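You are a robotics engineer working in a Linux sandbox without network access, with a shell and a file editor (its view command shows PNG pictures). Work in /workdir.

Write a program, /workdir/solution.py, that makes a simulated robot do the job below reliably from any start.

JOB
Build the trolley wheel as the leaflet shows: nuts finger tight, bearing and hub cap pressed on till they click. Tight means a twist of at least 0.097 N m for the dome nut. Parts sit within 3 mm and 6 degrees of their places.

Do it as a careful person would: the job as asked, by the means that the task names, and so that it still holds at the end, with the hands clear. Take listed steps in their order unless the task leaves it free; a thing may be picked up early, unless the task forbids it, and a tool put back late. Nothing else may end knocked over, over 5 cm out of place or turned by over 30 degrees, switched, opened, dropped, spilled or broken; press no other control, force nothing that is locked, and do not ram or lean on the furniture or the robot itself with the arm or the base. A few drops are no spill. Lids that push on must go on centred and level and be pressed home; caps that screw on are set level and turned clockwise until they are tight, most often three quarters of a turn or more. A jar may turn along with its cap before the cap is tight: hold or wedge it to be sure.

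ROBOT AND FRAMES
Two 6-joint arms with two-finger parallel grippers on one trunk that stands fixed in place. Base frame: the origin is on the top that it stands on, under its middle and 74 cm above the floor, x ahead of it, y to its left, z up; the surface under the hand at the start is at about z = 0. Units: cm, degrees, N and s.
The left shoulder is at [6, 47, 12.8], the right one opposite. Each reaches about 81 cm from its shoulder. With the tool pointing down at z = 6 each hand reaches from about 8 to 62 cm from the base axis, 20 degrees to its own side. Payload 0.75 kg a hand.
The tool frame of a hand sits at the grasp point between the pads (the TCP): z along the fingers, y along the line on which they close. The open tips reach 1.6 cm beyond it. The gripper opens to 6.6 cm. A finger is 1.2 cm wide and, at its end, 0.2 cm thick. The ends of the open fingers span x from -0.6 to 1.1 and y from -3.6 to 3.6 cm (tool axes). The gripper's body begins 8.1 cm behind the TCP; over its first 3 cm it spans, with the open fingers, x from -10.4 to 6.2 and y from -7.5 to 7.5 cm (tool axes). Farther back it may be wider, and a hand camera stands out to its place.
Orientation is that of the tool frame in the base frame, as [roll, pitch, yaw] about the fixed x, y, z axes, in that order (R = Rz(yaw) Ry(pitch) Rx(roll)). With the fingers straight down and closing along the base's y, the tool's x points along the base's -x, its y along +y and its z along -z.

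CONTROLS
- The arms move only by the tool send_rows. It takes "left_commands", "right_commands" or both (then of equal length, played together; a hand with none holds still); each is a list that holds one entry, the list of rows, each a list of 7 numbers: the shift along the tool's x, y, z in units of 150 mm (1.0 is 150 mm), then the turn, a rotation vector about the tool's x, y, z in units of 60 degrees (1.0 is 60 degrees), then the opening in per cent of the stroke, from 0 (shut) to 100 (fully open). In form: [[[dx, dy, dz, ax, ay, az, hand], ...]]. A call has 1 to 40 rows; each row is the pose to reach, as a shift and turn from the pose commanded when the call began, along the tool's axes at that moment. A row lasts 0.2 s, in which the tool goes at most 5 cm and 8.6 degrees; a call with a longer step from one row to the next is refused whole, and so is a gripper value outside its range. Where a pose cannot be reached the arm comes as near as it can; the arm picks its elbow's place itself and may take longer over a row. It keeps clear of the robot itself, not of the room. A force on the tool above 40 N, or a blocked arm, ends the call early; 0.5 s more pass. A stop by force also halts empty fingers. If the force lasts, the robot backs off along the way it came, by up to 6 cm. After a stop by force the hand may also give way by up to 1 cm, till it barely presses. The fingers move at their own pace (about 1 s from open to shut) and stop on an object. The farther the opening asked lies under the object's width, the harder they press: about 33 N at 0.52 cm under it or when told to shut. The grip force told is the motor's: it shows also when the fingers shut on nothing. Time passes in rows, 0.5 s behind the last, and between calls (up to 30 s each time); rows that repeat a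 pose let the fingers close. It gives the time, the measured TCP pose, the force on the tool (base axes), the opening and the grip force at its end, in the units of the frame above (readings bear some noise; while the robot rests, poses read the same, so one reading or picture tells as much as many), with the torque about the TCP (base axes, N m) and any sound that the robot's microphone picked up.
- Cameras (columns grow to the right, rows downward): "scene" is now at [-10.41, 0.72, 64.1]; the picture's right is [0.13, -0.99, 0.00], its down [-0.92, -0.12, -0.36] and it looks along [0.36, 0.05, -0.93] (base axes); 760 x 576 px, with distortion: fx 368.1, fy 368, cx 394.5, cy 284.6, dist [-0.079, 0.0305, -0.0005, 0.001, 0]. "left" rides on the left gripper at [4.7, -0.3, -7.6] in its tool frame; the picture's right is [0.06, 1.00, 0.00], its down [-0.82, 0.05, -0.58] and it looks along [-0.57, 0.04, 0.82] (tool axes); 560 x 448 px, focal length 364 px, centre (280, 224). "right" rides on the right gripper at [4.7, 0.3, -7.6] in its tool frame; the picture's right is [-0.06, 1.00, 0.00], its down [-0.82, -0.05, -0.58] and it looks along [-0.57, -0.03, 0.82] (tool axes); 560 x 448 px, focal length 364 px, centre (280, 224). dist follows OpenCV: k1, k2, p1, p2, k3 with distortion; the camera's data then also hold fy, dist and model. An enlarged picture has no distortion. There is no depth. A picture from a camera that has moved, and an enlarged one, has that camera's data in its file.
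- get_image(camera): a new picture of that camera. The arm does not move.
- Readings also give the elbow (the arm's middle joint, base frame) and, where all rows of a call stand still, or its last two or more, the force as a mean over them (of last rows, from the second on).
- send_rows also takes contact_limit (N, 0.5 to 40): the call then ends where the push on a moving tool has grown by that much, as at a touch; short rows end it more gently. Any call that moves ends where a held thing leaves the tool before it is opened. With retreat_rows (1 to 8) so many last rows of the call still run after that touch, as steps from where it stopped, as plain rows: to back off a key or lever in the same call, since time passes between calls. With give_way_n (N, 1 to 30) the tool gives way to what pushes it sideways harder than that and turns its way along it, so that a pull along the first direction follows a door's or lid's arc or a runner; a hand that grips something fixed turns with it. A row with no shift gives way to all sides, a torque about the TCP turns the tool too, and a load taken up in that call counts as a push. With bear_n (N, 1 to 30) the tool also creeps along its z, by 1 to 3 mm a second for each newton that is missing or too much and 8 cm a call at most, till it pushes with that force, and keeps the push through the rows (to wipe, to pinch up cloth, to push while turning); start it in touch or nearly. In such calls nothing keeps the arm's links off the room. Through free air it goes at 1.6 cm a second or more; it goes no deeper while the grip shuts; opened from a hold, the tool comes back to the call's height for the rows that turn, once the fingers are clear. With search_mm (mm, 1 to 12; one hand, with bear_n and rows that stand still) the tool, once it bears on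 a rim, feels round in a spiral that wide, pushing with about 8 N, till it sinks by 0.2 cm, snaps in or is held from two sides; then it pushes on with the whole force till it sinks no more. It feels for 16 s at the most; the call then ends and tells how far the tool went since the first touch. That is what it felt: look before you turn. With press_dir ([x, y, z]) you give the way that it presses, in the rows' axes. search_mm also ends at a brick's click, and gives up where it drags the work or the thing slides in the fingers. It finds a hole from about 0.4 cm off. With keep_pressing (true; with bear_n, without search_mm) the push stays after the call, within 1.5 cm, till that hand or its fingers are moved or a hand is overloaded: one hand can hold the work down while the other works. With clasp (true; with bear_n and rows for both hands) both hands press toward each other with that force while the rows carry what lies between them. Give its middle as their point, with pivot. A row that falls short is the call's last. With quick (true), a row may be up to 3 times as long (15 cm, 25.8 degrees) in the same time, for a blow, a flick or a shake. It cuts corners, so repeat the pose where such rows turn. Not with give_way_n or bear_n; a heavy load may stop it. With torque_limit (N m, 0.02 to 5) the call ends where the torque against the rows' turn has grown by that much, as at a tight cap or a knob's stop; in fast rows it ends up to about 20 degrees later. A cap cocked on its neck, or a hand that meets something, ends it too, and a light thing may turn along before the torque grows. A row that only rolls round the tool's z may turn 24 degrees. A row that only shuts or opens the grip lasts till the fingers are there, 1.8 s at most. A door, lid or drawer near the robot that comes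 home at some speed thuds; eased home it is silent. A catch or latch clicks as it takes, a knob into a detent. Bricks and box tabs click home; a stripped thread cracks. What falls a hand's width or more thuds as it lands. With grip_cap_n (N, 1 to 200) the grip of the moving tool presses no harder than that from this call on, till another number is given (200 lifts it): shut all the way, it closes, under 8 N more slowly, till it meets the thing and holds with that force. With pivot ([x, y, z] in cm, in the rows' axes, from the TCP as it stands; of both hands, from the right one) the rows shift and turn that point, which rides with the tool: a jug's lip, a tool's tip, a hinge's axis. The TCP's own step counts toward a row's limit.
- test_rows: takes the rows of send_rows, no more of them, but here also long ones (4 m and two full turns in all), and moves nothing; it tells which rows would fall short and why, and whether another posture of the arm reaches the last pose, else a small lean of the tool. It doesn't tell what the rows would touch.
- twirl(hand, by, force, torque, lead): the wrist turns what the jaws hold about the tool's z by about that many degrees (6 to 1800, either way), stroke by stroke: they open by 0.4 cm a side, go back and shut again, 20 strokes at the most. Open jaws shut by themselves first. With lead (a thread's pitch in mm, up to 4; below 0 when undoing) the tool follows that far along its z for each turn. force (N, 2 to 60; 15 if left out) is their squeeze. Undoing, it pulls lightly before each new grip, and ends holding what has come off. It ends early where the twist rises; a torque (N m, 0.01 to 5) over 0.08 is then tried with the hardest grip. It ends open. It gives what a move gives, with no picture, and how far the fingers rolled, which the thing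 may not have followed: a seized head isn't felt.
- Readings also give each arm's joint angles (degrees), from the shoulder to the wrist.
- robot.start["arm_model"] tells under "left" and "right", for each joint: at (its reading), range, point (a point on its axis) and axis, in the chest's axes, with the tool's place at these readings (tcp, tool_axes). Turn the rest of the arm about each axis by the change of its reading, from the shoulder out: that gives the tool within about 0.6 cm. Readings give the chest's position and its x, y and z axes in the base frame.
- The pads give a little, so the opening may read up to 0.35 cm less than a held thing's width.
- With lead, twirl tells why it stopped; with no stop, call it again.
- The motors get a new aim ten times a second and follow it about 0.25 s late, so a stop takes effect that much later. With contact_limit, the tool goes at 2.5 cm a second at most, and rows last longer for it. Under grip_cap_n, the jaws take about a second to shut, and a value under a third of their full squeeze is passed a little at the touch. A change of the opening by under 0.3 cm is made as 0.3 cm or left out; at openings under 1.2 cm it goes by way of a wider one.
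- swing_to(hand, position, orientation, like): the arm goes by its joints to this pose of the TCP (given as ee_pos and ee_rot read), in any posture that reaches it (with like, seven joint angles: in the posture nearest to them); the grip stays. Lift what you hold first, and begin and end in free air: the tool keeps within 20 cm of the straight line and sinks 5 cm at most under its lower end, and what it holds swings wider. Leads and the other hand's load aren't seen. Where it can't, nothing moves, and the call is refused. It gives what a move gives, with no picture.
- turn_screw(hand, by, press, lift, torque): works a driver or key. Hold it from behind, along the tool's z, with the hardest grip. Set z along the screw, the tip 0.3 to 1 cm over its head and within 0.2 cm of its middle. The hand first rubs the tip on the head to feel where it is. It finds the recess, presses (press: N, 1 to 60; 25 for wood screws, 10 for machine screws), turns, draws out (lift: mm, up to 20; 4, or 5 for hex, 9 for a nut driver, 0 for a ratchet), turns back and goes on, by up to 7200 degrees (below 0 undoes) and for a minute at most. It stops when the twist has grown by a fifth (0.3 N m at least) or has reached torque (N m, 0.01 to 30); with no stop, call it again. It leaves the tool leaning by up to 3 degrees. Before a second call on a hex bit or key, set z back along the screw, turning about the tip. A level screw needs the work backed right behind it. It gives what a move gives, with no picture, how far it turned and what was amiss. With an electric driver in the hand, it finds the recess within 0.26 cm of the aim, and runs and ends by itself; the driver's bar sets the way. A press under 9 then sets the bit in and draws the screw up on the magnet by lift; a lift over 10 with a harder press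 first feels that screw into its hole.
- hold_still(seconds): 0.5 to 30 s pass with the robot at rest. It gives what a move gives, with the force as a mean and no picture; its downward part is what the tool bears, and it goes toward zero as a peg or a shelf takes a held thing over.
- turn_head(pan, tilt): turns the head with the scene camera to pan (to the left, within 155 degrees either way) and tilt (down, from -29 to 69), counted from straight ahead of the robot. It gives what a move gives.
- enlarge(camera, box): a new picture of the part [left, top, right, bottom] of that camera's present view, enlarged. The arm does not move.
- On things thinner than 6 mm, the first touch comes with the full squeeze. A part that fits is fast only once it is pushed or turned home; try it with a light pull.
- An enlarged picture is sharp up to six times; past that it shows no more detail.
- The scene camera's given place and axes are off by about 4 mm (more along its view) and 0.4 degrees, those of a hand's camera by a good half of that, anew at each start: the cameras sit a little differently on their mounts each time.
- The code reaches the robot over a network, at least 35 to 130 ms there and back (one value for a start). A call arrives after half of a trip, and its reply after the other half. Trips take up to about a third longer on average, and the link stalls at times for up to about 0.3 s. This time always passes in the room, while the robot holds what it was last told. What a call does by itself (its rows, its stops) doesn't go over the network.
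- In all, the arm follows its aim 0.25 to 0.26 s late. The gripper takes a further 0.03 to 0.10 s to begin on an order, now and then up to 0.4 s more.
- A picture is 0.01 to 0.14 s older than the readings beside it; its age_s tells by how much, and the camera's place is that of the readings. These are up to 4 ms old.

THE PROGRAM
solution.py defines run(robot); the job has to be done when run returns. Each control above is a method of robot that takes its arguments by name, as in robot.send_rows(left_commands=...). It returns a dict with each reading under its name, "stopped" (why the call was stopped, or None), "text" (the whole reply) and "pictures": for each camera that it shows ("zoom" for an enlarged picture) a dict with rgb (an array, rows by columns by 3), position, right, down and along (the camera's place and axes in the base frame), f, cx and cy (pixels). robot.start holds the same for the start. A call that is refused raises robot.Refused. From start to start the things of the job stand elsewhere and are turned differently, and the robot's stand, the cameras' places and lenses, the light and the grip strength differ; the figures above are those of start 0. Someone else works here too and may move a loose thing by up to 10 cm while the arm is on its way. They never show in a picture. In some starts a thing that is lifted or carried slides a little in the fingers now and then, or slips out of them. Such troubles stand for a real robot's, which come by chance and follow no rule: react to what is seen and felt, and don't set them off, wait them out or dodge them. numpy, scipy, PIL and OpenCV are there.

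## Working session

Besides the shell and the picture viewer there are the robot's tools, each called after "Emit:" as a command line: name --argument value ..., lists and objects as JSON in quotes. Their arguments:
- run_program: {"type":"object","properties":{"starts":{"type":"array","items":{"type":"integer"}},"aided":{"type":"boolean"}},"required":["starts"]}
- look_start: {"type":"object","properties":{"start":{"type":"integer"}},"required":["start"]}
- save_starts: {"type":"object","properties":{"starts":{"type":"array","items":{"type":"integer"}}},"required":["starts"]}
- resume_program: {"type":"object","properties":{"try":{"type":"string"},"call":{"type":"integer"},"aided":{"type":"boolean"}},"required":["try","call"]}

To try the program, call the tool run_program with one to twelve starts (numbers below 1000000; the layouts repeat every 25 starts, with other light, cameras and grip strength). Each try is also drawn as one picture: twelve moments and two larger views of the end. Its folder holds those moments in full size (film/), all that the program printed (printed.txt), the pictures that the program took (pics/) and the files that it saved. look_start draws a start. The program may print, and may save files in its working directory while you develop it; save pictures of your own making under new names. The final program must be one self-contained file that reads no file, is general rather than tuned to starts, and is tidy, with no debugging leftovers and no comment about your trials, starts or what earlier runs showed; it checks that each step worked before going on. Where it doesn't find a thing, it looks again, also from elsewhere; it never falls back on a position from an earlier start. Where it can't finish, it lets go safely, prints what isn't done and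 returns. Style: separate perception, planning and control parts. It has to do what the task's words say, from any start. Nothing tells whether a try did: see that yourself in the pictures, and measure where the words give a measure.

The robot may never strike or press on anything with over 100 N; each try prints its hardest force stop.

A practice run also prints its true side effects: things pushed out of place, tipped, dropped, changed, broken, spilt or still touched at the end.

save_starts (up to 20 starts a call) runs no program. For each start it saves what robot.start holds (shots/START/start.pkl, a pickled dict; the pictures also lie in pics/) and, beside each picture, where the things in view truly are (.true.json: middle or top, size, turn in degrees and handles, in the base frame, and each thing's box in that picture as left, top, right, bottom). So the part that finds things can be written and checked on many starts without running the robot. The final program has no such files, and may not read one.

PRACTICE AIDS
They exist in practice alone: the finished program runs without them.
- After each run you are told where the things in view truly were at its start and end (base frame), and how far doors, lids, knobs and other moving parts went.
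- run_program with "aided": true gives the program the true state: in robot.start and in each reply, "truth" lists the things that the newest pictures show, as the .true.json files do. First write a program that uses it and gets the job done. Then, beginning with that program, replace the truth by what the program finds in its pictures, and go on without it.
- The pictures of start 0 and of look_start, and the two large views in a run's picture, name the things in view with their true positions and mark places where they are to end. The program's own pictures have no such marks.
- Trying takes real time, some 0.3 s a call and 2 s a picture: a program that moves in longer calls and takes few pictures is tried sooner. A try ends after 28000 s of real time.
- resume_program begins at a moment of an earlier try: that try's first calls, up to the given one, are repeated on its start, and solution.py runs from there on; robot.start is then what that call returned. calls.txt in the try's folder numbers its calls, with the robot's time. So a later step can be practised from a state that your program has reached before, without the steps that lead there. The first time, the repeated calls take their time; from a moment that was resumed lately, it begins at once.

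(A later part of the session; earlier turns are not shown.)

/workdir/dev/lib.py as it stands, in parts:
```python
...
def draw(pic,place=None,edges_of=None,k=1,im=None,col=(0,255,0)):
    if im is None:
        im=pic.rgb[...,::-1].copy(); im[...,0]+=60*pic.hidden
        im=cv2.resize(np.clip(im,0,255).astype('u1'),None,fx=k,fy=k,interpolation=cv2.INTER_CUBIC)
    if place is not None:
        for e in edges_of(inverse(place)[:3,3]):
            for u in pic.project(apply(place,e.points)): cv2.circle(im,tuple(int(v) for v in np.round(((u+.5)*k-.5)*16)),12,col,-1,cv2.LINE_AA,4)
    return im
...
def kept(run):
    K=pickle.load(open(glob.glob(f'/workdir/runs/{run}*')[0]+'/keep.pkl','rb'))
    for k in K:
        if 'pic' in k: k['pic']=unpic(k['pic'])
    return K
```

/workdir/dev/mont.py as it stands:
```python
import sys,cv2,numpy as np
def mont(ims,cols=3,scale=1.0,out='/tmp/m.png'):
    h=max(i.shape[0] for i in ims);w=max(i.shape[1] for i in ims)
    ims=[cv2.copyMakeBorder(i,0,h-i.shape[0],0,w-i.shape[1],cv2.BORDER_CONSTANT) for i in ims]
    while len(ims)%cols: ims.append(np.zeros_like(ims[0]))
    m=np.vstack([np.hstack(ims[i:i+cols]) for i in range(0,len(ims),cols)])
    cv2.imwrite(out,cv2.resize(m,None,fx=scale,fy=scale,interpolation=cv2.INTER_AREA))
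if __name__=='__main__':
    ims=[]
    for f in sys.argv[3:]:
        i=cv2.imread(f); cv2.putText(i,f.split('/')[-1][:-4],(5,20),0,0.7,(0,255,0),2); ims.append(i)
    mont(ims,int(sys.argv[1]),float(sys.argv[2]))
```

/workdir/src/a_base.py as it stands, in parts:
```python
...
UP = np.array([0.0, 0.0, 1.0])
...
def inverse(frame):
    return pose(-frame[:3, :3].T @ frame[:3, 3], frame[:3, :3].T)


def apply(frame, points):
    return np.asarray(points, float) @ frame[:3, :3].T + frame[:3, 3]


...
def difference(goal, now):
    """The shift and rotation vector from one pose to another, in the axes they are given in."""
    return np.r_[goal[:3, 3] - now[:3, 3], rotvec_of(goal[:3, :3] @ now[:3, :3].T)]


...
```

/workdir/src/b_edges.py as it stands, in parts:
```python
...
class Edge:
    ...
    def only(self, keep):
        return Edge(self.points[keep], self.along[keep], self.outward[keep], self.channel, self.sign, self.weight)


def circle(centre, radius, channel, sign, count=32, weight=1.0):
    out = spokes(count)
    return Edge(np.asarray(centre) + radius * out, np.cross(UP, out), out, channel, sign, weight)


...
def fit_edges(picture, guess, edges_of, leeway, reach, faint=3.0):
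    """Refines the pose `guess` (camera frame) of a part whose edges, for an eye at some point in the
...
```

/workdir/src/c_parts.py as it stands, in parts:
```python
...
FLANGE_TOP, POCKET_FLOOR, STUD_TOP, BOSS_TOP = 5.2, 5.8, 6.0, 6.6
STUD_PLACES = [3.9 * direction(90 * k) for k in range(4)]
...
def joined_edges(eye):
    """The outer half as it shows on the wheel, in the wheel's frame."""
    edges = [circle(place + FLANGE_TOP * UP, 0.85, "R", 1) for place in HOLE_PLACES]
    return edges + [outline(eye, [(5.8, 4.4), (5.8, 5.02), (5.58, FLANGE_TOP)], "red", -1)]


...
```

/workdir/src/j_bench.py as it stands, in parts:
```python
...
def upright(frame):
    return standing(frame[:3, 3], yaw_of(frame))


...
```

```bash
cd /workdir; cat src/b_edges.py src/h_room.py dev/z_dev.py dev/lib.py dev/build.py dev/x3.py dev/n.sh
```

```text
# ======================================================================================
# Perception: pictures and edge fitting
# ======================================================================================
class Picture:
    """One picture with its camera. `camera` is the camera's pose in the base frame."""

    def __init__(self, data):
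        self.rgb = np.asarray(data["rgb"], np.float32)
        self.height, self.width = self.rgb.shape[:2]
        self.focal = np.array([data["f"], data.get("fy", data["f"])], float)
        self.centre = np.array([data["cx"], data["cy"]], float) - 0.5
        self.dist = data.get("dist")
        u, _, v = np.linalg.svd(np.c_[data["right"], data["down"], data["along"]])
        self.camera = pose(data["position"], u @ v)
        self.hidden = np.zeros((self.height, self.width), np.float32)
        self._channels = {}

    def project(self, points):
        """Pixels of points given in the camera's frame."""
        depth = np.maximum(points[..., 2:], 0.5)
        xy = np.clip(points[..., :2] / depth, -3, 3)
        if self.dist is not None:
            k1, k2, p1, p2, k3 = self.dist
            x, y = xy[..., 0], xy[..., 1]
            r2 = x * x + y * y
            gain = 1 + r2 * (k1 + r2 * (k2 + r2 * k3))
            xy = np.stack([x * gain + 2 * p1 * x * y + p2 * (r2 + 2 * x * x),
                           y * gain + p1 * (r2 + 2 * y * y) + 2 * p2 * x * y], -1)
        return xy * self.focal + self.centre

    def pixels(self, points):
        """Pixels of points given in the base frame."""
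        return self.project(apply(inverse(self.camera), points))

    def shows(self, pixels, margin=1.0):
        u, v = pixels[..., 0], pixels[..., 1]
        inside = (u > margin) & (u < self.width - 1 - margin) & (v > margin) & (v < self.height - 1 - margin)
        return inside & (sample(self.hidden, pixels) < 0.01)

    def box_round(self, point, radius):
        """The box to enlarge so as to show `radius` cm round a point; None if that takes the whole view."""
        size = np.array([self.width, self.height])
        depth = max(apply(inverse(self.camera), point)[2], 1.0)
        half = size / self.height * max(1.15 * radius * self.focal[0] / depth, self.height / 10)
        if half[1] > 0.45 * self.height:
            return None
        middle = np.clip(self.pixels(point), half, size - half)
        return [int(value) for value in np.r_[middle - half, middle + half]]

    def hide(self, points):
        """Marks the outline of points in the camera's frame as blocked from view."""
        hull = cv2.convexHull(self.project(points).astype(np.float32))
        cv2.fillConvexPoly(self.hidden, np.round(hull).astype(np.int32), 1.0)

    def hide_part(self, kind, part):
        """Marks a small part, at a pose in the base frame, as blocked from view."""
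        ring = (kind.posts[0][0] + 0.15) * spokes(16)
        self.hide(apply(inverse(self.camera) @ part, np.r_[ring - 0.1 * UP, ring + kind.height * UP]))

    def channel(self, name):
        if name not in self._channels:
            r, g, b = cv2.split(cv2.GaussianBlur(self.rgb, (0, 0), 0.7))
            self._channels[name] = {
                "R": lambda: r,
                "grey": lambda: (r + g + b) / 3,
                "red": lambda: r - (g + b) / 2,
                "yellow": lambda: (r + g) / 2 - b,
                "blue": lambda: 60 * np.log((b + 8) / (r + 8)),
                "colour": lambda: np.maximum(b - 0.6 * r, r - 0.6 * b),
                "log": lambda: 100 * np.log((r + g + b) / 3 + 20),
            }[name]()
        return self._channels[name]

    def slopes(self, name, blur, border):
        """The gradient of a channel, blurred by some pixels, inside a border of zeros."""
        image = cv2.GaussianBlur(self.channel(name), (0, 0), 0.6 * blur)
        slope = np.dstack([cv2.Sobel(image, -1, 1, 0), cv2.Sobel(image, -1, 0, 1)]) * blur / 3
        slope[cv2.dilate(self.hidden, np.ones((3, 3))) > 0] = 0
        return np.pad(slope, ((border, border), (border, border), (0, 0)))


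def sample(image, pixels):
    shape = pixels.shape[:-1]
    grid = np.asarray(pixels, np.float32).reshape(-1, shape[-1], 2)
    values = cv2.remap(image, grid[..., 0], grid[..., 1], cv2.INTER_LINEAR, borderMode=cv2.BORDER_REPLICATE)
    return values.reshape(shape + image.shape[2:])


class Edge:
    """Points along an edge of a part. `sign` tells whether `channel` rises (1) or falls (-1)
    towards `outward`; 0 takes either."""

    def __init__(self, points, along, outward, channel, sign, weight=1.0):
        self.points, self.along, self.outward = points, along, outward
        self.channel, self.sign, self.weight = channel, sign, weight

    def only(self, keep):
        return Edge(self.points[keep], self.along[keep], self.outward[keep], self.channel, self.sign, self.weight)


def circle(centre, radius, channel, sign, count=32, weight=1.0):
    out = spokes(count)
    return Edge(np.asarray(centre) + radius * out, np.cross(UP, out), out, channel, sign, weight)


def outline(eye, profile, channel, sign, count=96, weight=1.0):
    """The silhouette of a turned part with a convex (radius, height) profile, seen from `eye`."""
    out = spokes(count)
    radius, height = np.asarray(profile, float).T
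    slope = (radius - (out @ eye)[:, None]) / np.maximum(eye[2] - height, 0.1)
    pick = slope.argmax(1)
    points = out * radius[pick, None] + UP * height[pick, None]
    return Edge(points, np.cross(UP, out), out, channel, sign, weight)


def segment(start, end, outward, channel, sign, count=8, weight=1.0):
    start, end = np.asarray(start, float), np.asarray(end, float)
    share = ((np.arange(count) + 0.5) / count)[:, None]
    along = (end - start) / np.linalg.norm(end - start)
    return Edge(start + share * (end - start), np.tile(along, (count, 1)), np.tile(outward, (count, 1)),
                channel, sign, weight)


def edge_in_picture(picture, place, edge):
    """The pixels of an edge's points, and the outward normals there."""
    if not len(edge.points):
        return np.zeros((0, 2)), np.zeros((0, 2))
    pixels = picture.project(apply(place, edge.points))
    along = picture.project(apply(place, edge.points + 0.01 * edge.along)) - pixels
    outward = picture.project(apply(place, edge.points + 0.01 * edge.outward)) - pixels
    normal = along[:, ::-1] * [1, -1] / (np.linalg.norm(along, axis=1, keepdims=True) + 1e-9)
    return pixels, normal * np.sign((normal * outward).sum(1, keepdims=True))


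def match_edge(picture, place, edge, reach):
    """Looks across an edge, `reach` pixels each way, for where the picture has it.
    Gives the points in view, their pixels as found, the normals and the edge's contrast there."""
    pixels, normal = edge_in_picture(picture, place, edge)
    offsets = np.arange(-reach - 1.0, reach + 1.01, 0.5)
    line = pixels[:, None] + offsets[:, None] * normal[:, None]
    side = normal[:, None, ::-1] * [1, -1]
    image = picture.channel(edge.channel)
    values = (sample(image, line - side) + sample(image, line) + sample(image, line + side)) / 3
    rise = values[:, 2:] - values[:, :-2]
    rise = rise * edge.sign if edge.sign else np.abs(rise)
    peak = (rise[:, 1:-1] >= rise[:, 2:]) & (rise[:, 1:-1] >= rise[:, :-2])
    merit = np.where(peak, rise[:, 1:-1], 0) * (1 - 0.5 * (offsets[2:-2] / (reach + 0.5)) ** 2)
    best = merit.argmax(1) + 1
    rows = np.arange(len(best))
    before, top, after = rise[rows, best - 1], rise[rows, best], rise[rows, best + 1]
    shift = offsets[best + 1] + 0.25 * np.clip((before - after) / np.minimum(before - 2 * top + after, -1e-6), -2, 2)
    found = pixels + shift[:, None] * normal
    seen = picture.shows(pixels, 2) & picture.shows(found, 2)
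    contrast = np.where(merit.max(1) > 0, top, 0)
    return edge.points[seen], found[seen], normal[seen], contrast[seen]


class Fit:
    """A part as fitted in a picture: `place` is its pose in the camera's frame, `share` the part
    of its edge points in view that were found, `count` their number."""

    def __init__(self, picture, place, share, count):
        self.picture, self.place, self.share, self.count = picture, place, share, count

    @property
    def pose(self):
        return self.picture.camera @ self.place


def fit_edges(picture, guess, edges_of, leeway, reach, faint=3.0):
    """Refines the pose `guess` (camera frame) of a part whose edges, for an eye at some point in the
    part's frame, are given by `edges_of`. `leeway` is how far the guess may be off along and about
    the part's axes (cm, degrees); `reach` is how far edges are first sought (cm)."""
    leeway = np.r_[leeway[:3], np.radians(leeway[3:])]
    scale = picture.focal[0] / np.linalg.norm(guess[:3, 3])
    reaches = [max(2.0, reach * scale)]
    while reaches[-1] > 2.0:
        reaches.append(max(2.0, reaches[-1] * 0.6))
    step, share, count = np.zeros(6), 0.0, 0
    for pixels in [reaches[0]] + reaches + [2.0]:
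        place = guess @ nudge(step)
        edges = [edge for edge in edges_of(inverse(place)[:3, 3]) if len(edge.points)]
        matches = [match_edge(picture, place, edge, round(pixels)) for edge in edges]
        if sum(len(match[0]) for match in matches) < 12:
            return Fit(picture, place, 0.0, 0)
        points, found, normal, contrast = (np.concatenate(column) for column in zip(*matches))
        trust = np.concatenate([edge.weight * np.clip(match[3] / (3 * faint), 0, 1) * (match[3] > faint)
                                for edge, match in zip(edges, matches)])

        def misses(at):
            return ((picture.project(apply(guess @ nudge(at), points)) - found) * normal).sum(1)

        for _ in range(4):
            miss = misses(step)
            slope = np.stack([(misses(step + 1e-4 * axis) - miss) / 1e-4 for axis in np.eye(6)], 1)
            weight = trust / (1 + (miss / (0.25 * pixels)) ** 2) ** 2 / (0.5 * pixels) ** 2
            step = step - np.linalg.solve(slope.T @ (weight[:, None] * slope) + np.diag(leeway ** -2),
                                          slope.T @ (weight * miss) + step / leeway ** 2)
        good = (np.abs(misses(step)) < 1.0) & (contrast > faint)
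        share, count = float(good.mean()), int(good.sum())
    return Fit(picture, guess @ nudge(step), share, count)


def sweep_edges(picture, guess, edges_of, spread, grain, yaws=(0,), sizes=(1.0,), strong=25.0):
    """Slides a part's edges over the picture in steps of `grain`, up to `spread` (cm across, cm up and down)
    from the pose `guess` (camera frame), at several yaws and distances. Gives the poses found, the best first."""
    scale = picture.focal[0] / guess[2, 3]
    stride = max(1, round(grain * scale))
    shifts = np.arange(-int(max(spread) * scale / stride), int(max(spread) * scale / stride) + 1) * stride
    allowed = np.outer(np.abs(shifts) <= spread[1] * scale, np.abs(shifts) <= spread[0] * scale)
    slopes, results = {}, []
    for yaw in yaws:
        for size in sizes:
            place = pose(guess[:3, 3] / size, guess[:3, :3] @ turn_z(yaw))
            total, weights = np.zeros((len(shifts),) * 2, np.float32), 1e-9
            for edge in edges_of(inverse(place)[:3, 3]):
                if edge.channel not in slopes:
                    slopes[edge.channel] = picture.slopes(edge.channel, stride, shifts[-1] + 1)
                for pixel, normal in zip(*edge_in_picture(picture, place, edge)):
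                    column, row = np.round(pixel).astype(int) + 1
                    if 0 < column <= picture.width and 0 < row <= picture.height:
                        window = slopes[edge.channel][row::stride, column::stride][:len(shifts), :len(shifts)]
                        rise, skew = window @ normal, np.abs(window @ [normal[1], -normal[0]])
                        rise = (rise * edge.sign if edge.sign else np.abs(rise)) - skew
                        total += edge.weight * np.clip(rise / strong, 0, 1) ** 0.5
                    weights += edge.weight
            row, column = np.unravel_index(np.where(allowed, total, -1).argmax(), total.shape)
            moved = place[:3, 3] + np.r_[[shifts[column], shifts[row]] / picture.focal * place[2, 3], 0]
            results.append((total[row, column] / weights, pose(moved, place[:3, :3])))
    return [place for _, place in sorted(results, key=lambda result: -result[0])]


# ======================================================================================
# Planning: room for the hand
# ======================================================================================
MAST_POSTS = [(0, 0, 6.0, 0, 5.0), (0, 0, 4.7, 0, 10.0)] + [(2 - 0.3 * z, 0, 3.8, z - 3, z + 3) for z in range(12, 45, 5)]
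BASE_POSTS = [(10.5, 0, 2.0), (6.5, 0, 15.0)]


def hand_points(opening):
    """Points on the outside of the hand and on the camera's line of sight, in the tool's frame."""
    points = [(1.5, 0, -1.5), (3.0, 0, -4.5)]
    for z, back, front, thick in ((TIP, -0.2, 0.8, 0.2), (0.5, -0.5, 1.1, 0.7), (-0.6, -0.9, 1.4, 1.15),
                                  (-2.0, -1.4, 1.8, 1.8), (-4.1, -2.2, 2.3, 2.7)):
        points += [(x, side * (opening / 2 + y), z) for x in (back, front) for y in (0, thick) for side in (-1, 1)]
    for z in (-7.6, -11.0):
        points += [(x, y, z) for x in (-3, 3) for y in (-7.5, -4, 0, 4, 7.5)]
        points += [(x, y, z) for x in (-10.4, -7, 6.2) for y in (-2, 2)]
    return np.r_[points, 4.5 * spokes(8) - 15 * UP, 4.5 * spokes(8) - 20 * UP]


def crowding(tool, opening, posts):
    """A cost for how far the hand reaches into things, or towards where the leaflet may stand."""
    points = apply(tool, hand_points(opening))
    ahead = (points[:, 0] - 33 - 0.3 * points[:, 2])[np.abs(points[:, 1]) < 37]
    return 10 * max(0.0, -clearance(points, posts)) + 0.5 * ahead.max(initial=0.0)


import pickle,time,traceback,base64,zlib,copy
np.set_printoptions(precision=2,suppress=True,linewidth=200)
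_LOG=[None,None,0]
def note(*a):
    if _LOG[0]: print(f'[{_LOG[2]}]',*[round(float(x),2) if isinstance(x,(float,np.floating)) else x for x in a],file=_LOG[0],flush=True)
_KEEP=[]; _CK={}; _B=[None]
def keep(**k):
    if 'picture' in k:
        p=k.pop('picture'); k['pic']=dict(rgb=p.rgb.astype('u1'),focal=p.focal,centre=p.centre,camera=p.camera.copy(),dist=p.dist,hidden=np.packbits(p.hidden>0))
    k['call']=_LOG[2]; _KEEP.append(k)
def _kinds(): return {k:v for k,v in globals().items() if isinstance(v,Kind)}
def _enc(x,b):
    if isinstance(x,Kind): return ('K',[k for k,v in _kinds().items() if v is x][0])
    if isinstance(x,Arm): return ('A',x.side)
    if isinstance(x,Load): return ('L',_enc(vars(x),b))
    if isinstance(x,dict): return {_enc(k,b):_enc(v,b) for k,v in x.items()}
    if isinstance(x,list): return [_enc(v,b) for v in x]
    return copy.deepcopy(x)
def _dec(x,b):
    if isinstance(x,tuple) and len(x)==2 and isinstance(x[0],str) and x[0]=='K': return _kinds()[x[1]]
    if isinstance(x,tuple) and len(x)==2 and isinstance(x[0],str) and x[0]=='A': return b.arms[x[1]=='right']
    if isinstance(x,tuple) and len(x)==2 and isinstance(x[0],str) and x[0]=='L': return Load(**_dec(x[1],b))
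    if isinstance(x,dict): return {_dec(k,b):_dec(v,b) for k,v in x.items()}
    if isinstance(x,list): return [_dec(v,b) for v in x]
    return x
def _snap():
    b=_B[0]
    if b is None or not hasattr(b,'shunned'): return
    _CK[_LOG[2]]=dict(b=_enc({k:v for k,v in vars(b).items() if k not in('robot','arms')},b),
        arms=[(_enc({k:v for k,v in vars(a).items() if k not in('robot','chain','lens','calibration','reply')},b),_enc({k:v for k,v in vars(a.calibration).items() if k!='chain'},b)) for a in b.arms])
_init=Builder.__init__
def _init2(s,r): _B[0]=s; _init(s,r)
Builder.__init__=_init2
def resumed(robot):
    st,ck,call=pickle.loads(zlib.decompress(base64.b64decode(CHECKPOINT))); now=robot.start
    for p in st['pictures'].values(): p['rgb']=np.zeros(p['rgb'],'u1')
    robot.start=st; b=Builder(robot); vars(b).update(_dec(ck['b'],b)); _LOG[2]=call
    for a,(x,c) in zip(b.arms,ck['arms']): vars(a).update(_dec(x,b)); vars(a.calibration).update(c)
    return b
class Spy:
    def __init__(s,r): s._r=r; s.start=r.start; s.Refused=r.Refused; s.truth=r.start.get('truth')
    def __getattr__(s,n):
        f=getattr(s._r,n)
        def g(**k):
            _snap()
            try: r=f(**k)
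            except s.Refused as e: note('REFUSED',n,e); raise
            _LOG[2]+=1
            if r.get('truth'): s.truth=r['truth']
            extra=[l for l in r['text'].split('\n') if not l.startswith(('clock','left_','right_','chest','head pan','left joints','right joints','taken','every row','stops so far')) and 'times; it has' not in l]
            if extra and n!='test_rows': note('TEXT',n,{a:b for a,b in k.items() if 'commands' not in a and a not in('position','like','orientation')},extra)
            return r
        return g
def truth(robot,name): return [t for t in (robot.truth or []) if t['name']==name]
TRUE={'dome nut':'dome nut','spacer tube':'spacer tube','bearing':'wheel bearing','hub cap':'hub cap'}
def true_miss(robot,kind,spot):
    w=truth(robot,'studded rim half') or truth(robot,'outer rim half'); p=truth(robot,TRUE[kind.name])
    if not w or not p: return None
    c=np.array(w[0]['centre'])*[1,1,0]; r=np.hypot(*spot[:2])
    goals=[c+r*direction(w[0]['yaw']+90*k) for k in range(4)]
    t=max(p,key=lambda t:t['centre'][2]); d=min((np.array(t['centre'])-g for g in goals),key=lambda d:np.hypot(*d[:2]))
    return 'true',d,t['tilt']
def true_nut(robot,anchor):
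    w=truth(robot,'studded rim half'); p=truth(robot,'dome nut')
    if not w or not p: return None
    t=min(p,key=lambda t:flat_distance(t['centre'],anchor[:3,3]))
    return 'nut',t['centre'],t['tilt'],'rel',round(wrap(t['yaw']-w[0]['yaw'])),'wheel',w[0]['centre'][:2],w[0]['yaw']
def devrun(robot,f):
    _LOG[0]=open('notes.txt','w'); t=time.time(); spy=Spy(robot)
    try: f(spy)
    except Exception: note(traceback.format_exc()); print(traceback.format_exc()[-200:])
    note('real',time.time()-t,'cpu',time.process_time()); _snap()
    st=dict(spy.start); st.pop('truth',0); st['pictures']={k:dict(p,rgb=p['rgb'].shape) for k,p in st['pictures'].items()}
    pickle.dump(_KEEP,open('keep.pkl','wb')); pickle.dump((st,_CK),open('ck.pkl','wb'))
import glob,pickle,sys
for _f in sorted(glob.glob('/workdir/src/[a-y]_*.py')): exec(compile(open(_f).read(),_f,'exec'))
sys.path.insert(0,'/workdir/dev')
from mont import mont
np.set_printoptions(precision=2,suppress=True,linewidth=170)
def draw(pic,place=None,edges_of=None,k=1,im=None,col=(0,255,0)):
    if im is None:
        im=pic.rgb[...,::-1].copy(); im[...,0]+=60*pic.hidden
        im=cv2.resize(np.clip(im,0,255).astype('u1'),None,fx=k,fy=k,interpolation=cv2.INTER_CUBIC)
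    if place is not None:
        for e in edges_of(inverse(place)[:3,3]):
            for u in pic.project(apply(place,e.points)): cv2.circle(im,tuple(int(v) for v in np.round(((u+.5)*k-.5)*16)),12,col,-1,cv2.LINE_AA,4)
    return im
def toolpose(r,h): return pose(r[h+'_ee_pos'],Rotation.from_euler('xyz',r[h+'_ee_rot'],degrees=True).as_matrix())
def plot(x,y,c=None,title='',W=560,H=150,line=True):
    x,y=np.asarray(x,float),np.asarray(y,float); im=np.full((H,W,3),255,'u1'); lo,hi=y.min(),y.max()+1e-6
    px=45+(x-x.min())/(np.ptp(x)+1e-9)*(W-55); py=H-10-(y-lo)/(hi-lo)*(H-22)
    for v in np.linspace(lo,hi,4):
        yy=int(H-10-(v-lo)/(hi-lo)*(H-22)); cv2.line(im,(45,yy),(W,yy),(220,220,220)); cv2.putText(im,f'{v:.2f}',(0,yy+4),0,.4,(0,0,0))
    if line: cv2.polylines(im,[np.c_[px,py].astype('i4')],False,(150,150,150))
    for i in range(len(x)): cv2.circle(im,(int(px[i]),int(py[i])),3,(0,0,0) if c is None else c[i],-1)
    cv2.putText(im,title+f' [{x.min():.1f}..{x.max():.1f}]',(60,10),0,.4,(0,100,0)); return im
def note(*a): pass
def keep(**k): pass
def unpic(d):
    p=Picture.__new__(Picture); p.rgb=d['rgb'].astype('f4'); p.height,p.width=p.rgb.shape[:2]; p.focal=d['focal'];p.centre=d['centre'];p.camera=d['camera'];p.dist=d['dist'];p._channels={}
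    p.hidden=np.unpackbits(d['hidden'])[:p.height*p.width].reshape(p.height,p.width).astype('f4'); return p
def kept(run):
    K=pickle.load(open(glob.glob(f'/workdir/runs/{run}*')[0]+'/keep.pkl','rb'))
    for k in K:
        if 'pic' in k: k['pic']=unpic(k['pic'])
    return K
import glob,sys,re,pickle,zlib,base64
src=''.join(open(f).read() for f in sorted(glob.glob('/workdir/src/[a-y]_*.py')))
mode=sys.argv[1]
if mode=='final':
    src=''.join(l for l in src.splitlines(True) if not re.match(r'\s*(note|keep)\(',l)).rstrip()+'\n'
else:
    src+=open('/workdir/dev/z_dev.py').read()
    if len(sys.argv)>2:
        st,ck=pickle.load(open(glob.glob(f'/workdir/runs/{sys.argv[2]}*')[0]+'/ck.pkl','rb')); n=int(sys.argv[3])
        src+='CHECKPOINT=%r\n'%base64.b64encode(zlib.compress(pickle.dumps((st,ck[n],n))))
    if mode!='dev': src+=open('/workdir/dev/xa.py').read()+open(mode).read()
    else: src+='experiment=run\n'
    src+='\ndef run(robot): devrun(robot,experiment)\n'
compile(src,'solution.py','exec'); open('/workdir/solution.py','w').write(src)
def experiment(robot):
    b=Builder(robot)
    for step in [(b.prepare,),(b.make_room,),(b.fit_tyre,),(b.fit_outer_half,),(b.fit_nut,0),(b.fit_nut,2),(b.fit_tube,),(b.fit_pressed,BEARING,1.8),(b.fit_pressed,CAP,2.2)]:
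        note('=====',step[0].__name__); b.attempt(*step)
    b.clear_hands()
#!/bin/bash
# usage: n.sh run [from-call] : compact notes
grep -v -E "^\[[0-9]+\] (moved|learn)" runs/$1*/notes.txt | sed -E "s/'size': \[[^]]*\], //g; s/, 'foot_top_z': \[[^]]*\]//g; s/'name': //g; s/'centre': //g; s/['{}]//g; s/ +/ /g" | awk -v a=${2:-0} -v b=${3:-99999} -F'[][]' '{if($2+0>0)n=$2+0} n>=a&&n<=b' | cut -c1-${W:-260}
```

```bash
cd /workdir; W=230 dev/n.sh 022_start0 | grep -n "hover miss\|nut down\|stroke\|tight\|FAILURE\|grabbed" | head -70
```

```text
37:[58] grabbed studded half [0.19 0. 3.46] 5.17
43:[79] grabbed tyre [ 0.27 -7.42 3.91] 5.1
60:[107] grabbed outer half [0.32 0. 4.48] 3.37
79:[144] grabbed dome nut [-0. 0. 1.9] 1.22
85:[159] hover miss [ 0.13 -0.37 0.08] [-0.15 -0.09 -5.07] (true, array([-0.01, 0.09, 7. ]), 1)
88:[163] hover miss [-0.27 0.19 -0.18] [-0.25 -0.02 4.18] (true, array([ 0.19, -0.21, 7.2 ]), 1)
91:[171] hover miss [ 0.15 -0.31 0.06] [-0.17 -0.07 -5.81] (true, array([-0.15, 0.03, 7. ]), 2)
94:[179] hover miss [ 0.01 -0.16 0.02] [-0.1 0. 2.11] (true, array([-0.05, -0.17, 7. ]), 1)
95:[186] nut down [-0. 0.1 0.29 0.01 0. 0. ] [np.int64(-152), np.int64(32)] (nut, [20.2, -4.7, 6.7], 0, rel, 88, wheel, [16.4, -5.7], -74.0)
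96:[188] stroke 182 -0.11 1.22 False (nut, [20.1, -4.8, 6.7], 0, rel, -89, wheel, [17.0, -7.2], -53.0)
97:[193] stroke 363 -0.19 1.22 False (nut, [20.1, -4.7, 6.6], 0, rel, 91, wheel, [17.0, -7.1], -52.0)
98:[198] stroke 542 -0.25 1.22 False (nut, [20.1, -4.8, 6.6], 0, rel, -88, wheel, [17.0, -7.1], -53.0)
99:[203] stroke 722 -0.33 1.22 False (nut, [20.1, -4.7, 6.5], 0, rel, 93, wheel, [17.0, -7.1], -53.0)
100:[208] stroke 902 -0.36 1.22 False (nut, [20.1, -4.8, 6.4], 0, rel, -87, wheel, [17.0, -7.1], -53.0)
101:[213] stroke 1082 -0.45 1.22 False (nut, [20.1, -4.8, 6.4], 0, rel, 93, wheel, [17.0, -7.1], -53.0)
102:[218] stroke 1262 -0.52 1.22 False (nut, [20.1, -4.8, 6.3], 0, rel, -87, wheel, [17.0, -7.1], -53.0)
103:[223] stroke 1442 -0.6 1.22 False (nut, [20.1, -4.7, 6.2], 0, rel, 93, wheel, [17.0, -7.1], -53.0)
104:[228] stroke 1622 -0.59 1.22 False (nut, [20.1, -4.7, 6.2], 0, rel, -87, wheel, [17.0, -7.1], -53.0)
105:[233] stroke 1671 -0.57 1.22 False (nut, [20.1, -4.7, 6.2], 0, rel, -136, wheel, [17.0, -7.1], -53.0)
106:[234] stroke 1803 -0.61 1.22 False (nut, [20.1, -4.7, 6.1], 0, rel, 93, wheel, [17.0, -7.1], -53.0)
107:[239] stroke 1982 -0.69 1.22 False (nut, [20.1, -4.7, 6.1], 0, rel, -87, wheel, [17.0, -7.1], -53.0)
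108:[244] stroke 2161 -0.74 1.22 False (nut, [20.0, -4.7, 6.0], 0, rel, -140, wheel, [19.5, -0.9], -172.0)
109:[249] stroke 2340 -0.77 1.26 False (nut, [20.3, -4.7, 6.0], 0, rel, -143, wheel, [21.5, -8.4], 17.0)
110:[254] stroke 2519 -0.93 1.22 False (nut, [20.0, -4.9, 6.0], 0, rel, -144, wheel, [16.3, -3.6], -109.0)
112:[259] FAILURE the right hand could not turn: stopped in row 9 (right hand): the held thing left the tool; the commanded pose is now the measured one
117:[274] FAILURE the dome nut is no longer where it was
122:[295] grabbed dome nut [0. 0. 1.83] 1.22
128:[310] hover miss [ 0.09 -0.15 -0.54] [-0.91 0.05 0.33] (true, array([-0.12, 0.16, 7.6 ]), 1)
131:[318] hover miss [ 0.08 -0.06 -0.25] [-0.63 0.17 0.53] (true, array([-0.12, 0.06, 7.5 ]), 5)
134:[326] hover miss [ 0.07 -0.09 0.05] [-0.15 -0.08 -0.38] (true, array([-0.02, 0.06, 7.5 ]), 4)
137:[334] hover miss [ 0.05 -0.07 0.08] [-0.11 -0.2 -0.03] (true, array([-0.02, -0.04, 7.5 ]), 3)
138:[339] nut down [-0.04 0.09 0.23 0.01 0. -0. ] [np.int64(-152), np.int64(92)] (nut, [19.1, -4.8, 7.5], 3, rel, 136, wheel, [15.5, -3.4], -112.0)
139:[341] stroke 243 -0.01 1.22 False (nut, [19.1, -4.8, 6.0], 0, rel, -144, wheel, [15.5, -3.4], -112.0)
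141:[346] FAILURE the right hand could not turn: stopped in row 6 (right hand): the held thing left the tool; the commanded pose is now the measured one
155: stroke, stopped = arm.roll(anchor, min(room, free_run - turned if brisk else 180), 20 if brisk else 6, 3.0,
```

```bash
cd /workdir; ls runs/022_start0 runs/022_start0/film | head -40; W=250 dev/n.sh 022_start0 144 190; grep -n "" runs/022_start0/calls.txt | sed -n 183,192p | cut -c1-300
```

```text
runs/022_start0:
calls.txt
ck.pkl
film
film.png
keep.pkl
notes.txt
pics
printed.txt
solution.py

runs/022_start0/film:
00_0s.png
01_18s.png
02_51s.png
03_75s.png
04_101s.png
05_126s.png
06_178s.png
07_224s.png
08_277s.png
09_344s.png
10_481s.png
11_551s.png
[144] grabbed dome nut [-0. 0. 1.9] 1.22
[146] chose 1.38 [19.61 -4.78 8.18] 124.51 0.0
[149] locate held dome nut 0.77 20 [-0.02 -0.01 -0.01 -0.01 -0. -0. ]
[150] locate wheel 0.77 67 [14.82 -5.09 0.05] 19.73 0.33
[158] locate held dome nut 0.73 19 [-0.01 -0. -0.02 -0.01 -0. -0. ]
[159] locate wheel 0.71 32 [14.91 -5.07 0.05] 14.69 0.27
[159] hover miss [ 0.13 -0.37 0.08] [-0.15 -0.09 -5.07] (true, array([-0.01, 0.09, 7. ]), 1)
[162] locate held dome nut 0.69 18 [-0.01 -0.01 -0.03 -0.01 0. -0. ]
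[163] locate wheel 0.65 32 [14.78 -5.11 -0.06] 18.75 0.1
[163] hover miss [-0.27 0.19 -0.18] [-0.25 -0.02 4.18] (true, array([ 0.19, -0.21, 7.2 ]), 1)
[170] locate held dome nut 0.73 19 [-0.04 0.01 -0.02 0.01 -0. 0. ]
[171] locate wheel 0.64 32 [14.76 -5.06 -0.01] 12.76 0.15
[171] hover miss [ 0.15 -0.31 0.06] [-0.17 -0.07 -5.81] (true, array([-0.15, 0.03, 7. ]), 2)
[178] locate held dome nut 0.73 19 [-0.04 0.01 -0.03 0.01 -0. 0. ]
[179] locate wheel 0.65 34 [14.8 -5.25 -0.04] 14.85 0.1
[179] hover miss [ 0.01 -0.16 0.02] [-0.1 0. 2.11] (true, array([-0.05, -0.17, 7. ]), 1)
[186] nut down [-0. 0.1 0.29 0.01 0. 0. ] [np.int64(-152), np.int64(32)] (nut, [20.2, -4.7, 6.7], 0, rel, 88, wheel, [16.4, -5.7], -74.0)
[188] stroke 182 -0.11 1.22 False (nut, [20.1, -4.8, 6.7], 0, rel, -89, wheel, [17.0, -7.2], -53.0)
183:183 250.2 s test_rows
184:184 250.3 s test_rows
185:185 250.4 s test_rows
186:186 252.0 s send_rows
187:187 253.4 s send_rows
188:188 256.4 s send_rows
189:189 257.6 s send_rows
190:190 258.8 s send_rows
191:191 261.6 s send_rows
192:192 262.8 s send_rows
```

```bash
cd /workdir; W=230 dev/n.sh 022_start3 | grep "hover miss\|nut down\|stroke\|tight\|FAILURE\|grabbed" | head -40;  W=230 dev/n.sh 022_start4 | grep "hover miss\|nut down\|stroke\|tight\|FAILURE\|grabbed\|chose" | tail -24
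```

```text
[72] grabbed tyre [ 0.33 -7.42 3.87] 5.13
[102] grabbed outer half [0.3 0. 4.39] 3.35
[147] grabbed dome nut [0.05 0. 1.75] 1.22
[158] hover miss [ 0.02 -0.05 0.07] [-0.18 0.23 -0.44] (true, array([-0.07, 0.17, 7. ]), 1)
[163] nut down [ 0.01 -0.01 0.23 0.01 -0. 0. ] [np.int64(-152), np.int64(92)] (nut, [25.5, -3.0, 6.7], 0, rel, 0, wheel, [22.0, -1.2], -27.0)
[165] stroke 242 -0.13 1.22 False (nut, [25.4, -3.0, 6.7], 0, rel, 124, wheel, [22.1, -5.0], 31.0)
[170] stroke 483 -0.15 1.22 False (nut, [25.4, -3.0, 6.6], 0, rel, -116, wheel, [22.1, -5.0], 31.0)
[175] stroke 722 -0.22 1.22 False (nut, [25.4, -3.0, 6.5], 0, rel, 5, wheel, [22.0, -5.0], 31.0)
[180] stroke 962 -0.24 1.22 False (nut, [25.4, -3.0, 6.4], 0, rel, 126, wheel, [22.0, -5.0], 31.0)
[185] stroke 1202 -0.29 1.22 False (nut, [25.4, -3.0, 6.3], 0, rel, -115, wheel, [22.0, -5.0], 31.0)
[190] stroke 1441 -0.26 1.22 False (nut, [25.4, -3.0, 6.2], 0, rel, 6, wheel, [22.1, -5.0], 31.0)
[195] stroke 1672 -0.22 1.22 False (nut, [25.4, -3.0, 6.2], 0, rel, 136, wheel, [22.0, -5.0], 31.0)
[200] stroke 1851 -0.12 1.22 False (nut, [25.4, -3.0, 6.1], 0, rel, -44, wheel, [22.1, -5.0], 31.0)
[205] stroke 2030 -0.18 1.22 False (nut, [25.4, -3.0, 6.0], 0, rel, 139, wheel, [22.1, -5.0], 31.0)
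[210] stroke 2209 -0.4 1.3 False (nut, [25.2, -3.0, 6.0], 0, rel, 132, wheel, [24.0, 0.7], -72.0)
[215] FAILURE the right hand could not turn: stopped in row 7 (right hand): the held thing left the tool; the commanded pose is now the measured one
[243] grabbed dome nut [0.24 0. 2.07] 1.22
[258] grabbed dome nut [0.03 0. 1.76] 1.22
[272] hover miss [-0.66 -0.01 -0.28] [-0.33 0.35 -8.46] (true, array([1.19, 0.17, 7.4 ]), 0)
[280] hover miss [ 0.03 -0.08 -0.28] [-0.27 -0.16 -6.56] (true, array([0.09, 0.07, 7.5 ]), 2)
[288] hover miss [ 0.06 -0.07 -0.16] [-0.25 0.07 0.44] (true, array([0.03, 0.05, 7.5 ]), 2)
[296] hover miss [ 0.06 -0.08 -0.05] [-0.19 0.16 0.19] (true, array([0.03, 0.05, 7.5 ]), 2)
[299] nut down [-0.04 0.07 0.35 0.01 -0. -0. ] [np.int64(-152), np.int64(152)] (nut, [24.7, -2.3, 7.5], 3, rel, 45, wheel, [23.6, 1.4], -74.0)
[301] stroke 303 -0.01 1.22 False (nut, [24.7, -2.3, 6.0], 0, rel, 132, wheel, [23.6, 1.4], -74.0)
[306] stroke 604 -0.01 1.22 False (nut, [24.7, -2.3, 7.5], 3, rel, -67, wheel, [23.6, 1.4], -75.0)
[311] stroke 904 -0.01 1.22 False (nut, [24.7, -2.4, 6.0], 0, rel, 132, wheel, [23.7, 1.4], -75.0)
[315] FAILURE the nut is not between the fingers
[348] FAILURE the dome nut is no longer where it was
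[242] chose 1.39 [20.74 5.9 8.13] -124.88 0.0
[255] hover miss [-0.37 -0.49 -0.12] [ 0.03 0.07 -4.66] (true, array([ 0.17, -0.16, 7.3 ]), 0)
[263] hover miss [-0.01 0.37 -0.09] [-0.04 0.03 6.95] (true, array([-0.23, -0.66, 7.2 ]), 0)
[271] hover miss [-0.02 -0.43 0.06] [-0.22 0.07 -6.97] (true, array([-0.23, -0.26, 7.1 ]), 0)
[279] hover miss [-0.09 -0.4 0.14] [-0.02 0.05 -6.14] (true, array([-0.33, -0.66, 7. ]), 0)
[281] FAILURE the hand has no room to turn the nut
[293] chose 0.01 [28.1 31.19 10.09] -0.7 0.0
[296] chose 0.87 [28.83 30.15 1.82] -52.28 0.0
[304] grabbed dome nut [-0.01 0. 1.85] 1.22
[306] chose 1.59 [21.52 3.4 8.1 ] -143.19 0.0
[319] hover miss [0.07 0.04 0.05] [0.11 0.15 0.54] (true, array([-0.03, -0.06, 7. ]), 0)
[327] hover miss [-0.09 -0.05 0.06] [ 0.07 0.07 -0.1 ] (true, array([ 0.17, -0.06, 7. ]), 0)
[335] hover miss [-0.26 0.12 -0.14] [0.06 0.16 0.58] (true, array([ 0.17, -0.06, 7.1 ]), 0)
[343] hover miss [-0.08 -0.3 -0.12] [-0.04 -0.03 -2.63] (true, array([-0.03, 0.04, 7.1 ]), 3)
[345] FAILURE the hand has no room to turn the nut
[357] chose 1.07 [32.35 21.04 9.46] -0.52 15.0
[360] chose 3.56 [34.39 18.36 1.8 ] -21.62 0.0
[368] grabbed dome nut [-0.03 0. 1.75] 1.22
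[370] chose 1.44 [21.78 4.15 7.92] -129.25 0.0
[382] hover miss [ 0.07 -0.03 0.1 ] [-0.01 -0.01 0.35] (true, array([-0.13, 0.04, 7. ]), 0)
[390] hover miss [ 0.06 0.43 -0.15] [ 0.28 -0.02 7.82] (true, array([-0.03, 0.04, 7.3 ]), 0)
[398] hover miss [-0.08 -0.12 -0.11] [-0.22 -0.11 -4.9 ] (true, array([-0.03, 0.44, 7.1 ]), 0)
[406] hover miss [ 0.06 -0.15 0.22] [-0.13 -0.01 0.16] (true, array([-0.03, 0.34, 6.9 ]), 0)
[408] FAILURE the hand has no room to turn the nut
```

```bash
cd /workdir; cat > /tmp/v.py <<'E'
import sys; sys.path.insert(0,'/workdir/dev')
from lib import *
ims=[]
for run,calls in (('022_start0',(150,159,163,171)),('022_start4',(263,271))):
    for k in kept(run):
        if k.get('tag')=='wheel' and k['call'] in calls:
            ims.append(draw(k['pic'],k['place'],joined_edges))
mont(ims,3,1.0)
E
python3 /tmp/v.py
```

```text
(no output)
```

View /tmp/m.png

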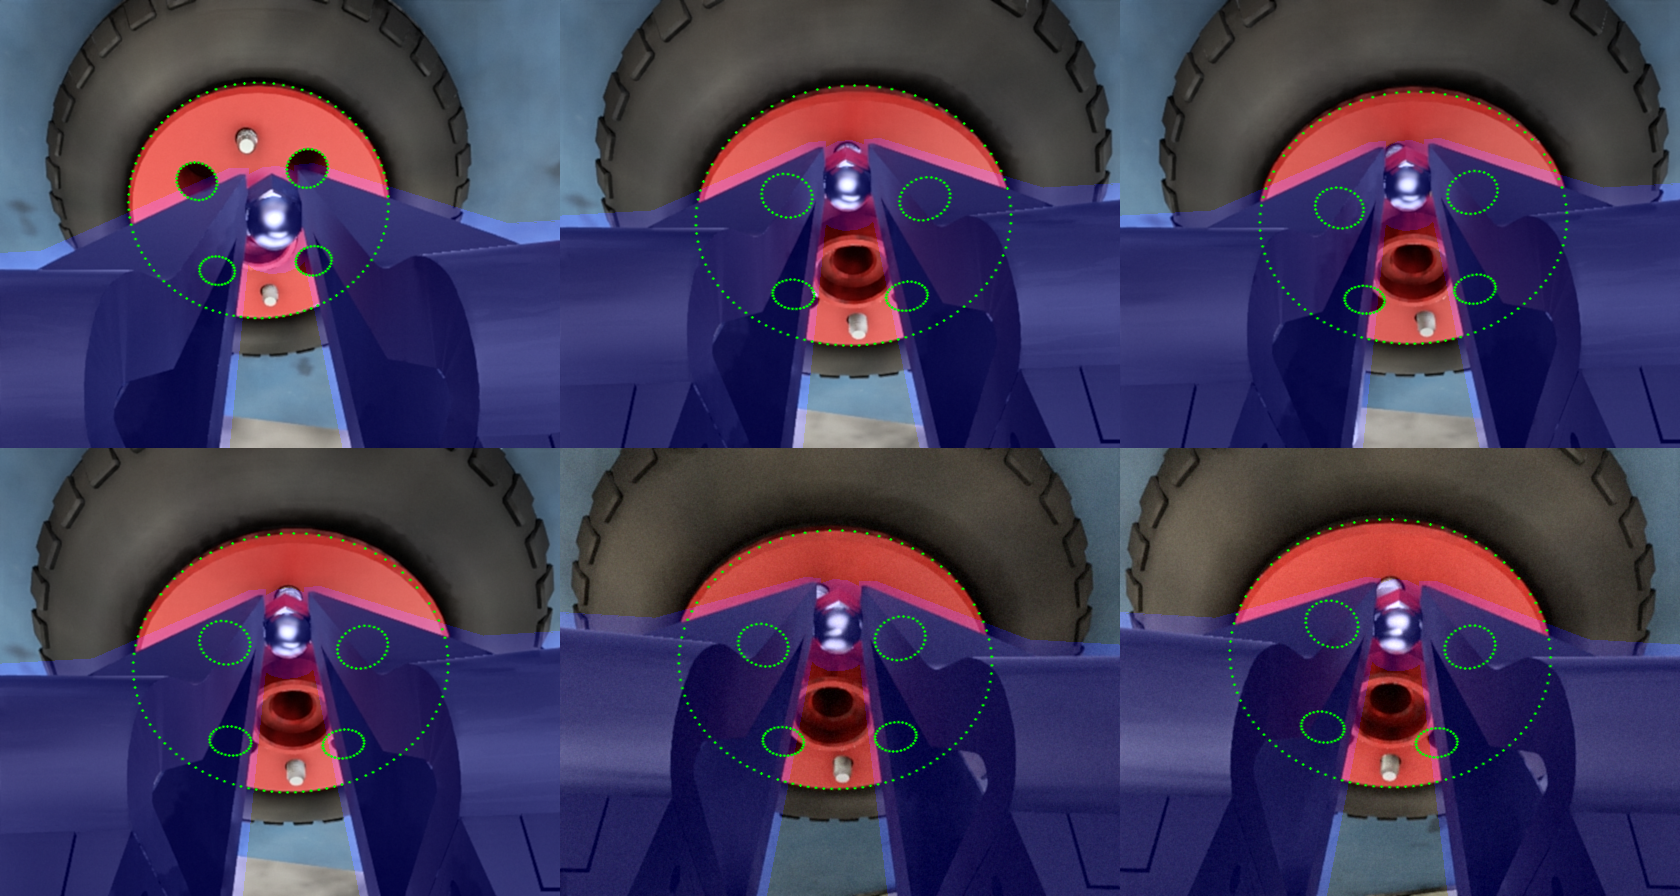

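```bash
cd /workdir; cat > /tmp/v.py <<'E'
import sys; sys.path.insert(0,'/workdir/dev')
from lib import *
def je(eye):
    e=joined_edges(eye)
    for p in STUD_PLACES:
        top=circle(p+STUD_TOP*UP,0.29,"red",1,16)
        e.append(top.only(top.outward@(eye-p)<1.5))
    e.append(circle(BOSS_TOP*UP,1.3,"red",1,32,0.5))
    return e
ims=[]
for run in ('022_start0','022_start3','022_start4'):
    K=[k for k in kept(run) if k.get('tag')=='wheel' and k['kind']=='joined_edges']
    for a,b in zip(K,K[1:]):
        if a['spread']>1 and b['spread']<1:
            fa=fit_edges(a['pic'],a['place'],je,(.5,.5,2,6,6,6),.3)
            w=upright(fa.pose); w0=upright(a['pic'].camera@a['place'])
            g=inverse(b['pic'].camera)@w
            fb=fit_edges(b['pic'],g,je,(.5,.5,.5,.5,.5,6),.5)
            d=difference(fb.pose,w); R=b['pic'].camera
            st=min(STUD_PLACES,key=lambda p:np.linalg.norm(apply(w,p+6*UP)-apply(R,[0,0,10])))+6*UP
            print(run,a['call'],b['call'],'refit',difference(w,w0)*[1,1,1,57,57,57],round(fa.share,2),fa.count,'| close',d*[1,1,1,57,57,57],round(fb.share,2),fb.count,'stud',apply(fb.pose,st)-apply(w,st))
            ims+= [draw(a['pic'],fa.place,je),draw(b['pic'],fb.place,je,im=draw(b['pic'],g,je,col=(0,255,255)))]
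mont(ims[:4]+ims[-2:],3,1.0)
E
python3 /tmp/v.py
```

```text
022_start0 150 159 refit [ 0.01 -0.    0.01  0.    0.    0.03] 0.74 77 | close [ 0.07  0.02 -0.02 -0.19  0.24 -0.32] 0.59 41 stud [ 0.1   0.01 -0.04]
022_start0 301 310 refit [ 0.01 -0.01  0.    0.    0.   -0.01] 0.78 79 | close [ 0.08 -0.11  0.05 -0.22  0.17  0.21] 0.76 78 stud [ 0.1  -0.07  0.05]
022_start3 153 158 refit [ 0.03  0.01  0.01  0.    0.   -0.1 ] 0.68 71 | close [-0.01  0.04  0.01  0.04  0.09 -0.19] 0.56 43 stud [-0.01  0.03  0.  ]
022_start3 263 272 refit [-0.01 -0.01  0.01  0.    0.    0.01] 0.47 51 | close [-0.04  0.22 -0.14 -0.01 -0.    0.82] 0.48 43 stud [ 0.01  0.25 -0.14]
022_start4 246 255 refit [-0.01 -0.   -0.02  0.    0.    4.76] 0.9 129 | close [-0.01  0.02 -0.01  0.04  0.11 -0.47] 0.55 43 stud [-0.01 -0.01 -0.02]
022_start4 310 319 refit [-0.   -0.   -0.    0.    0.   -0.06] 0.82 102 | close [ 0.04  0.05 -0.03  0.02  0.13  0.36] 0.6 45 stud [ 0.06  0.07 -0.04]
022_start4 375 382 refit [-0.    0.   -0.    0.    0.   -0.01] 0.87 110 | close [ 0.04 -0.02  0.09  0.01  0.07  0.41] 0.61 44 stud [0.06 0.   0.08]
```

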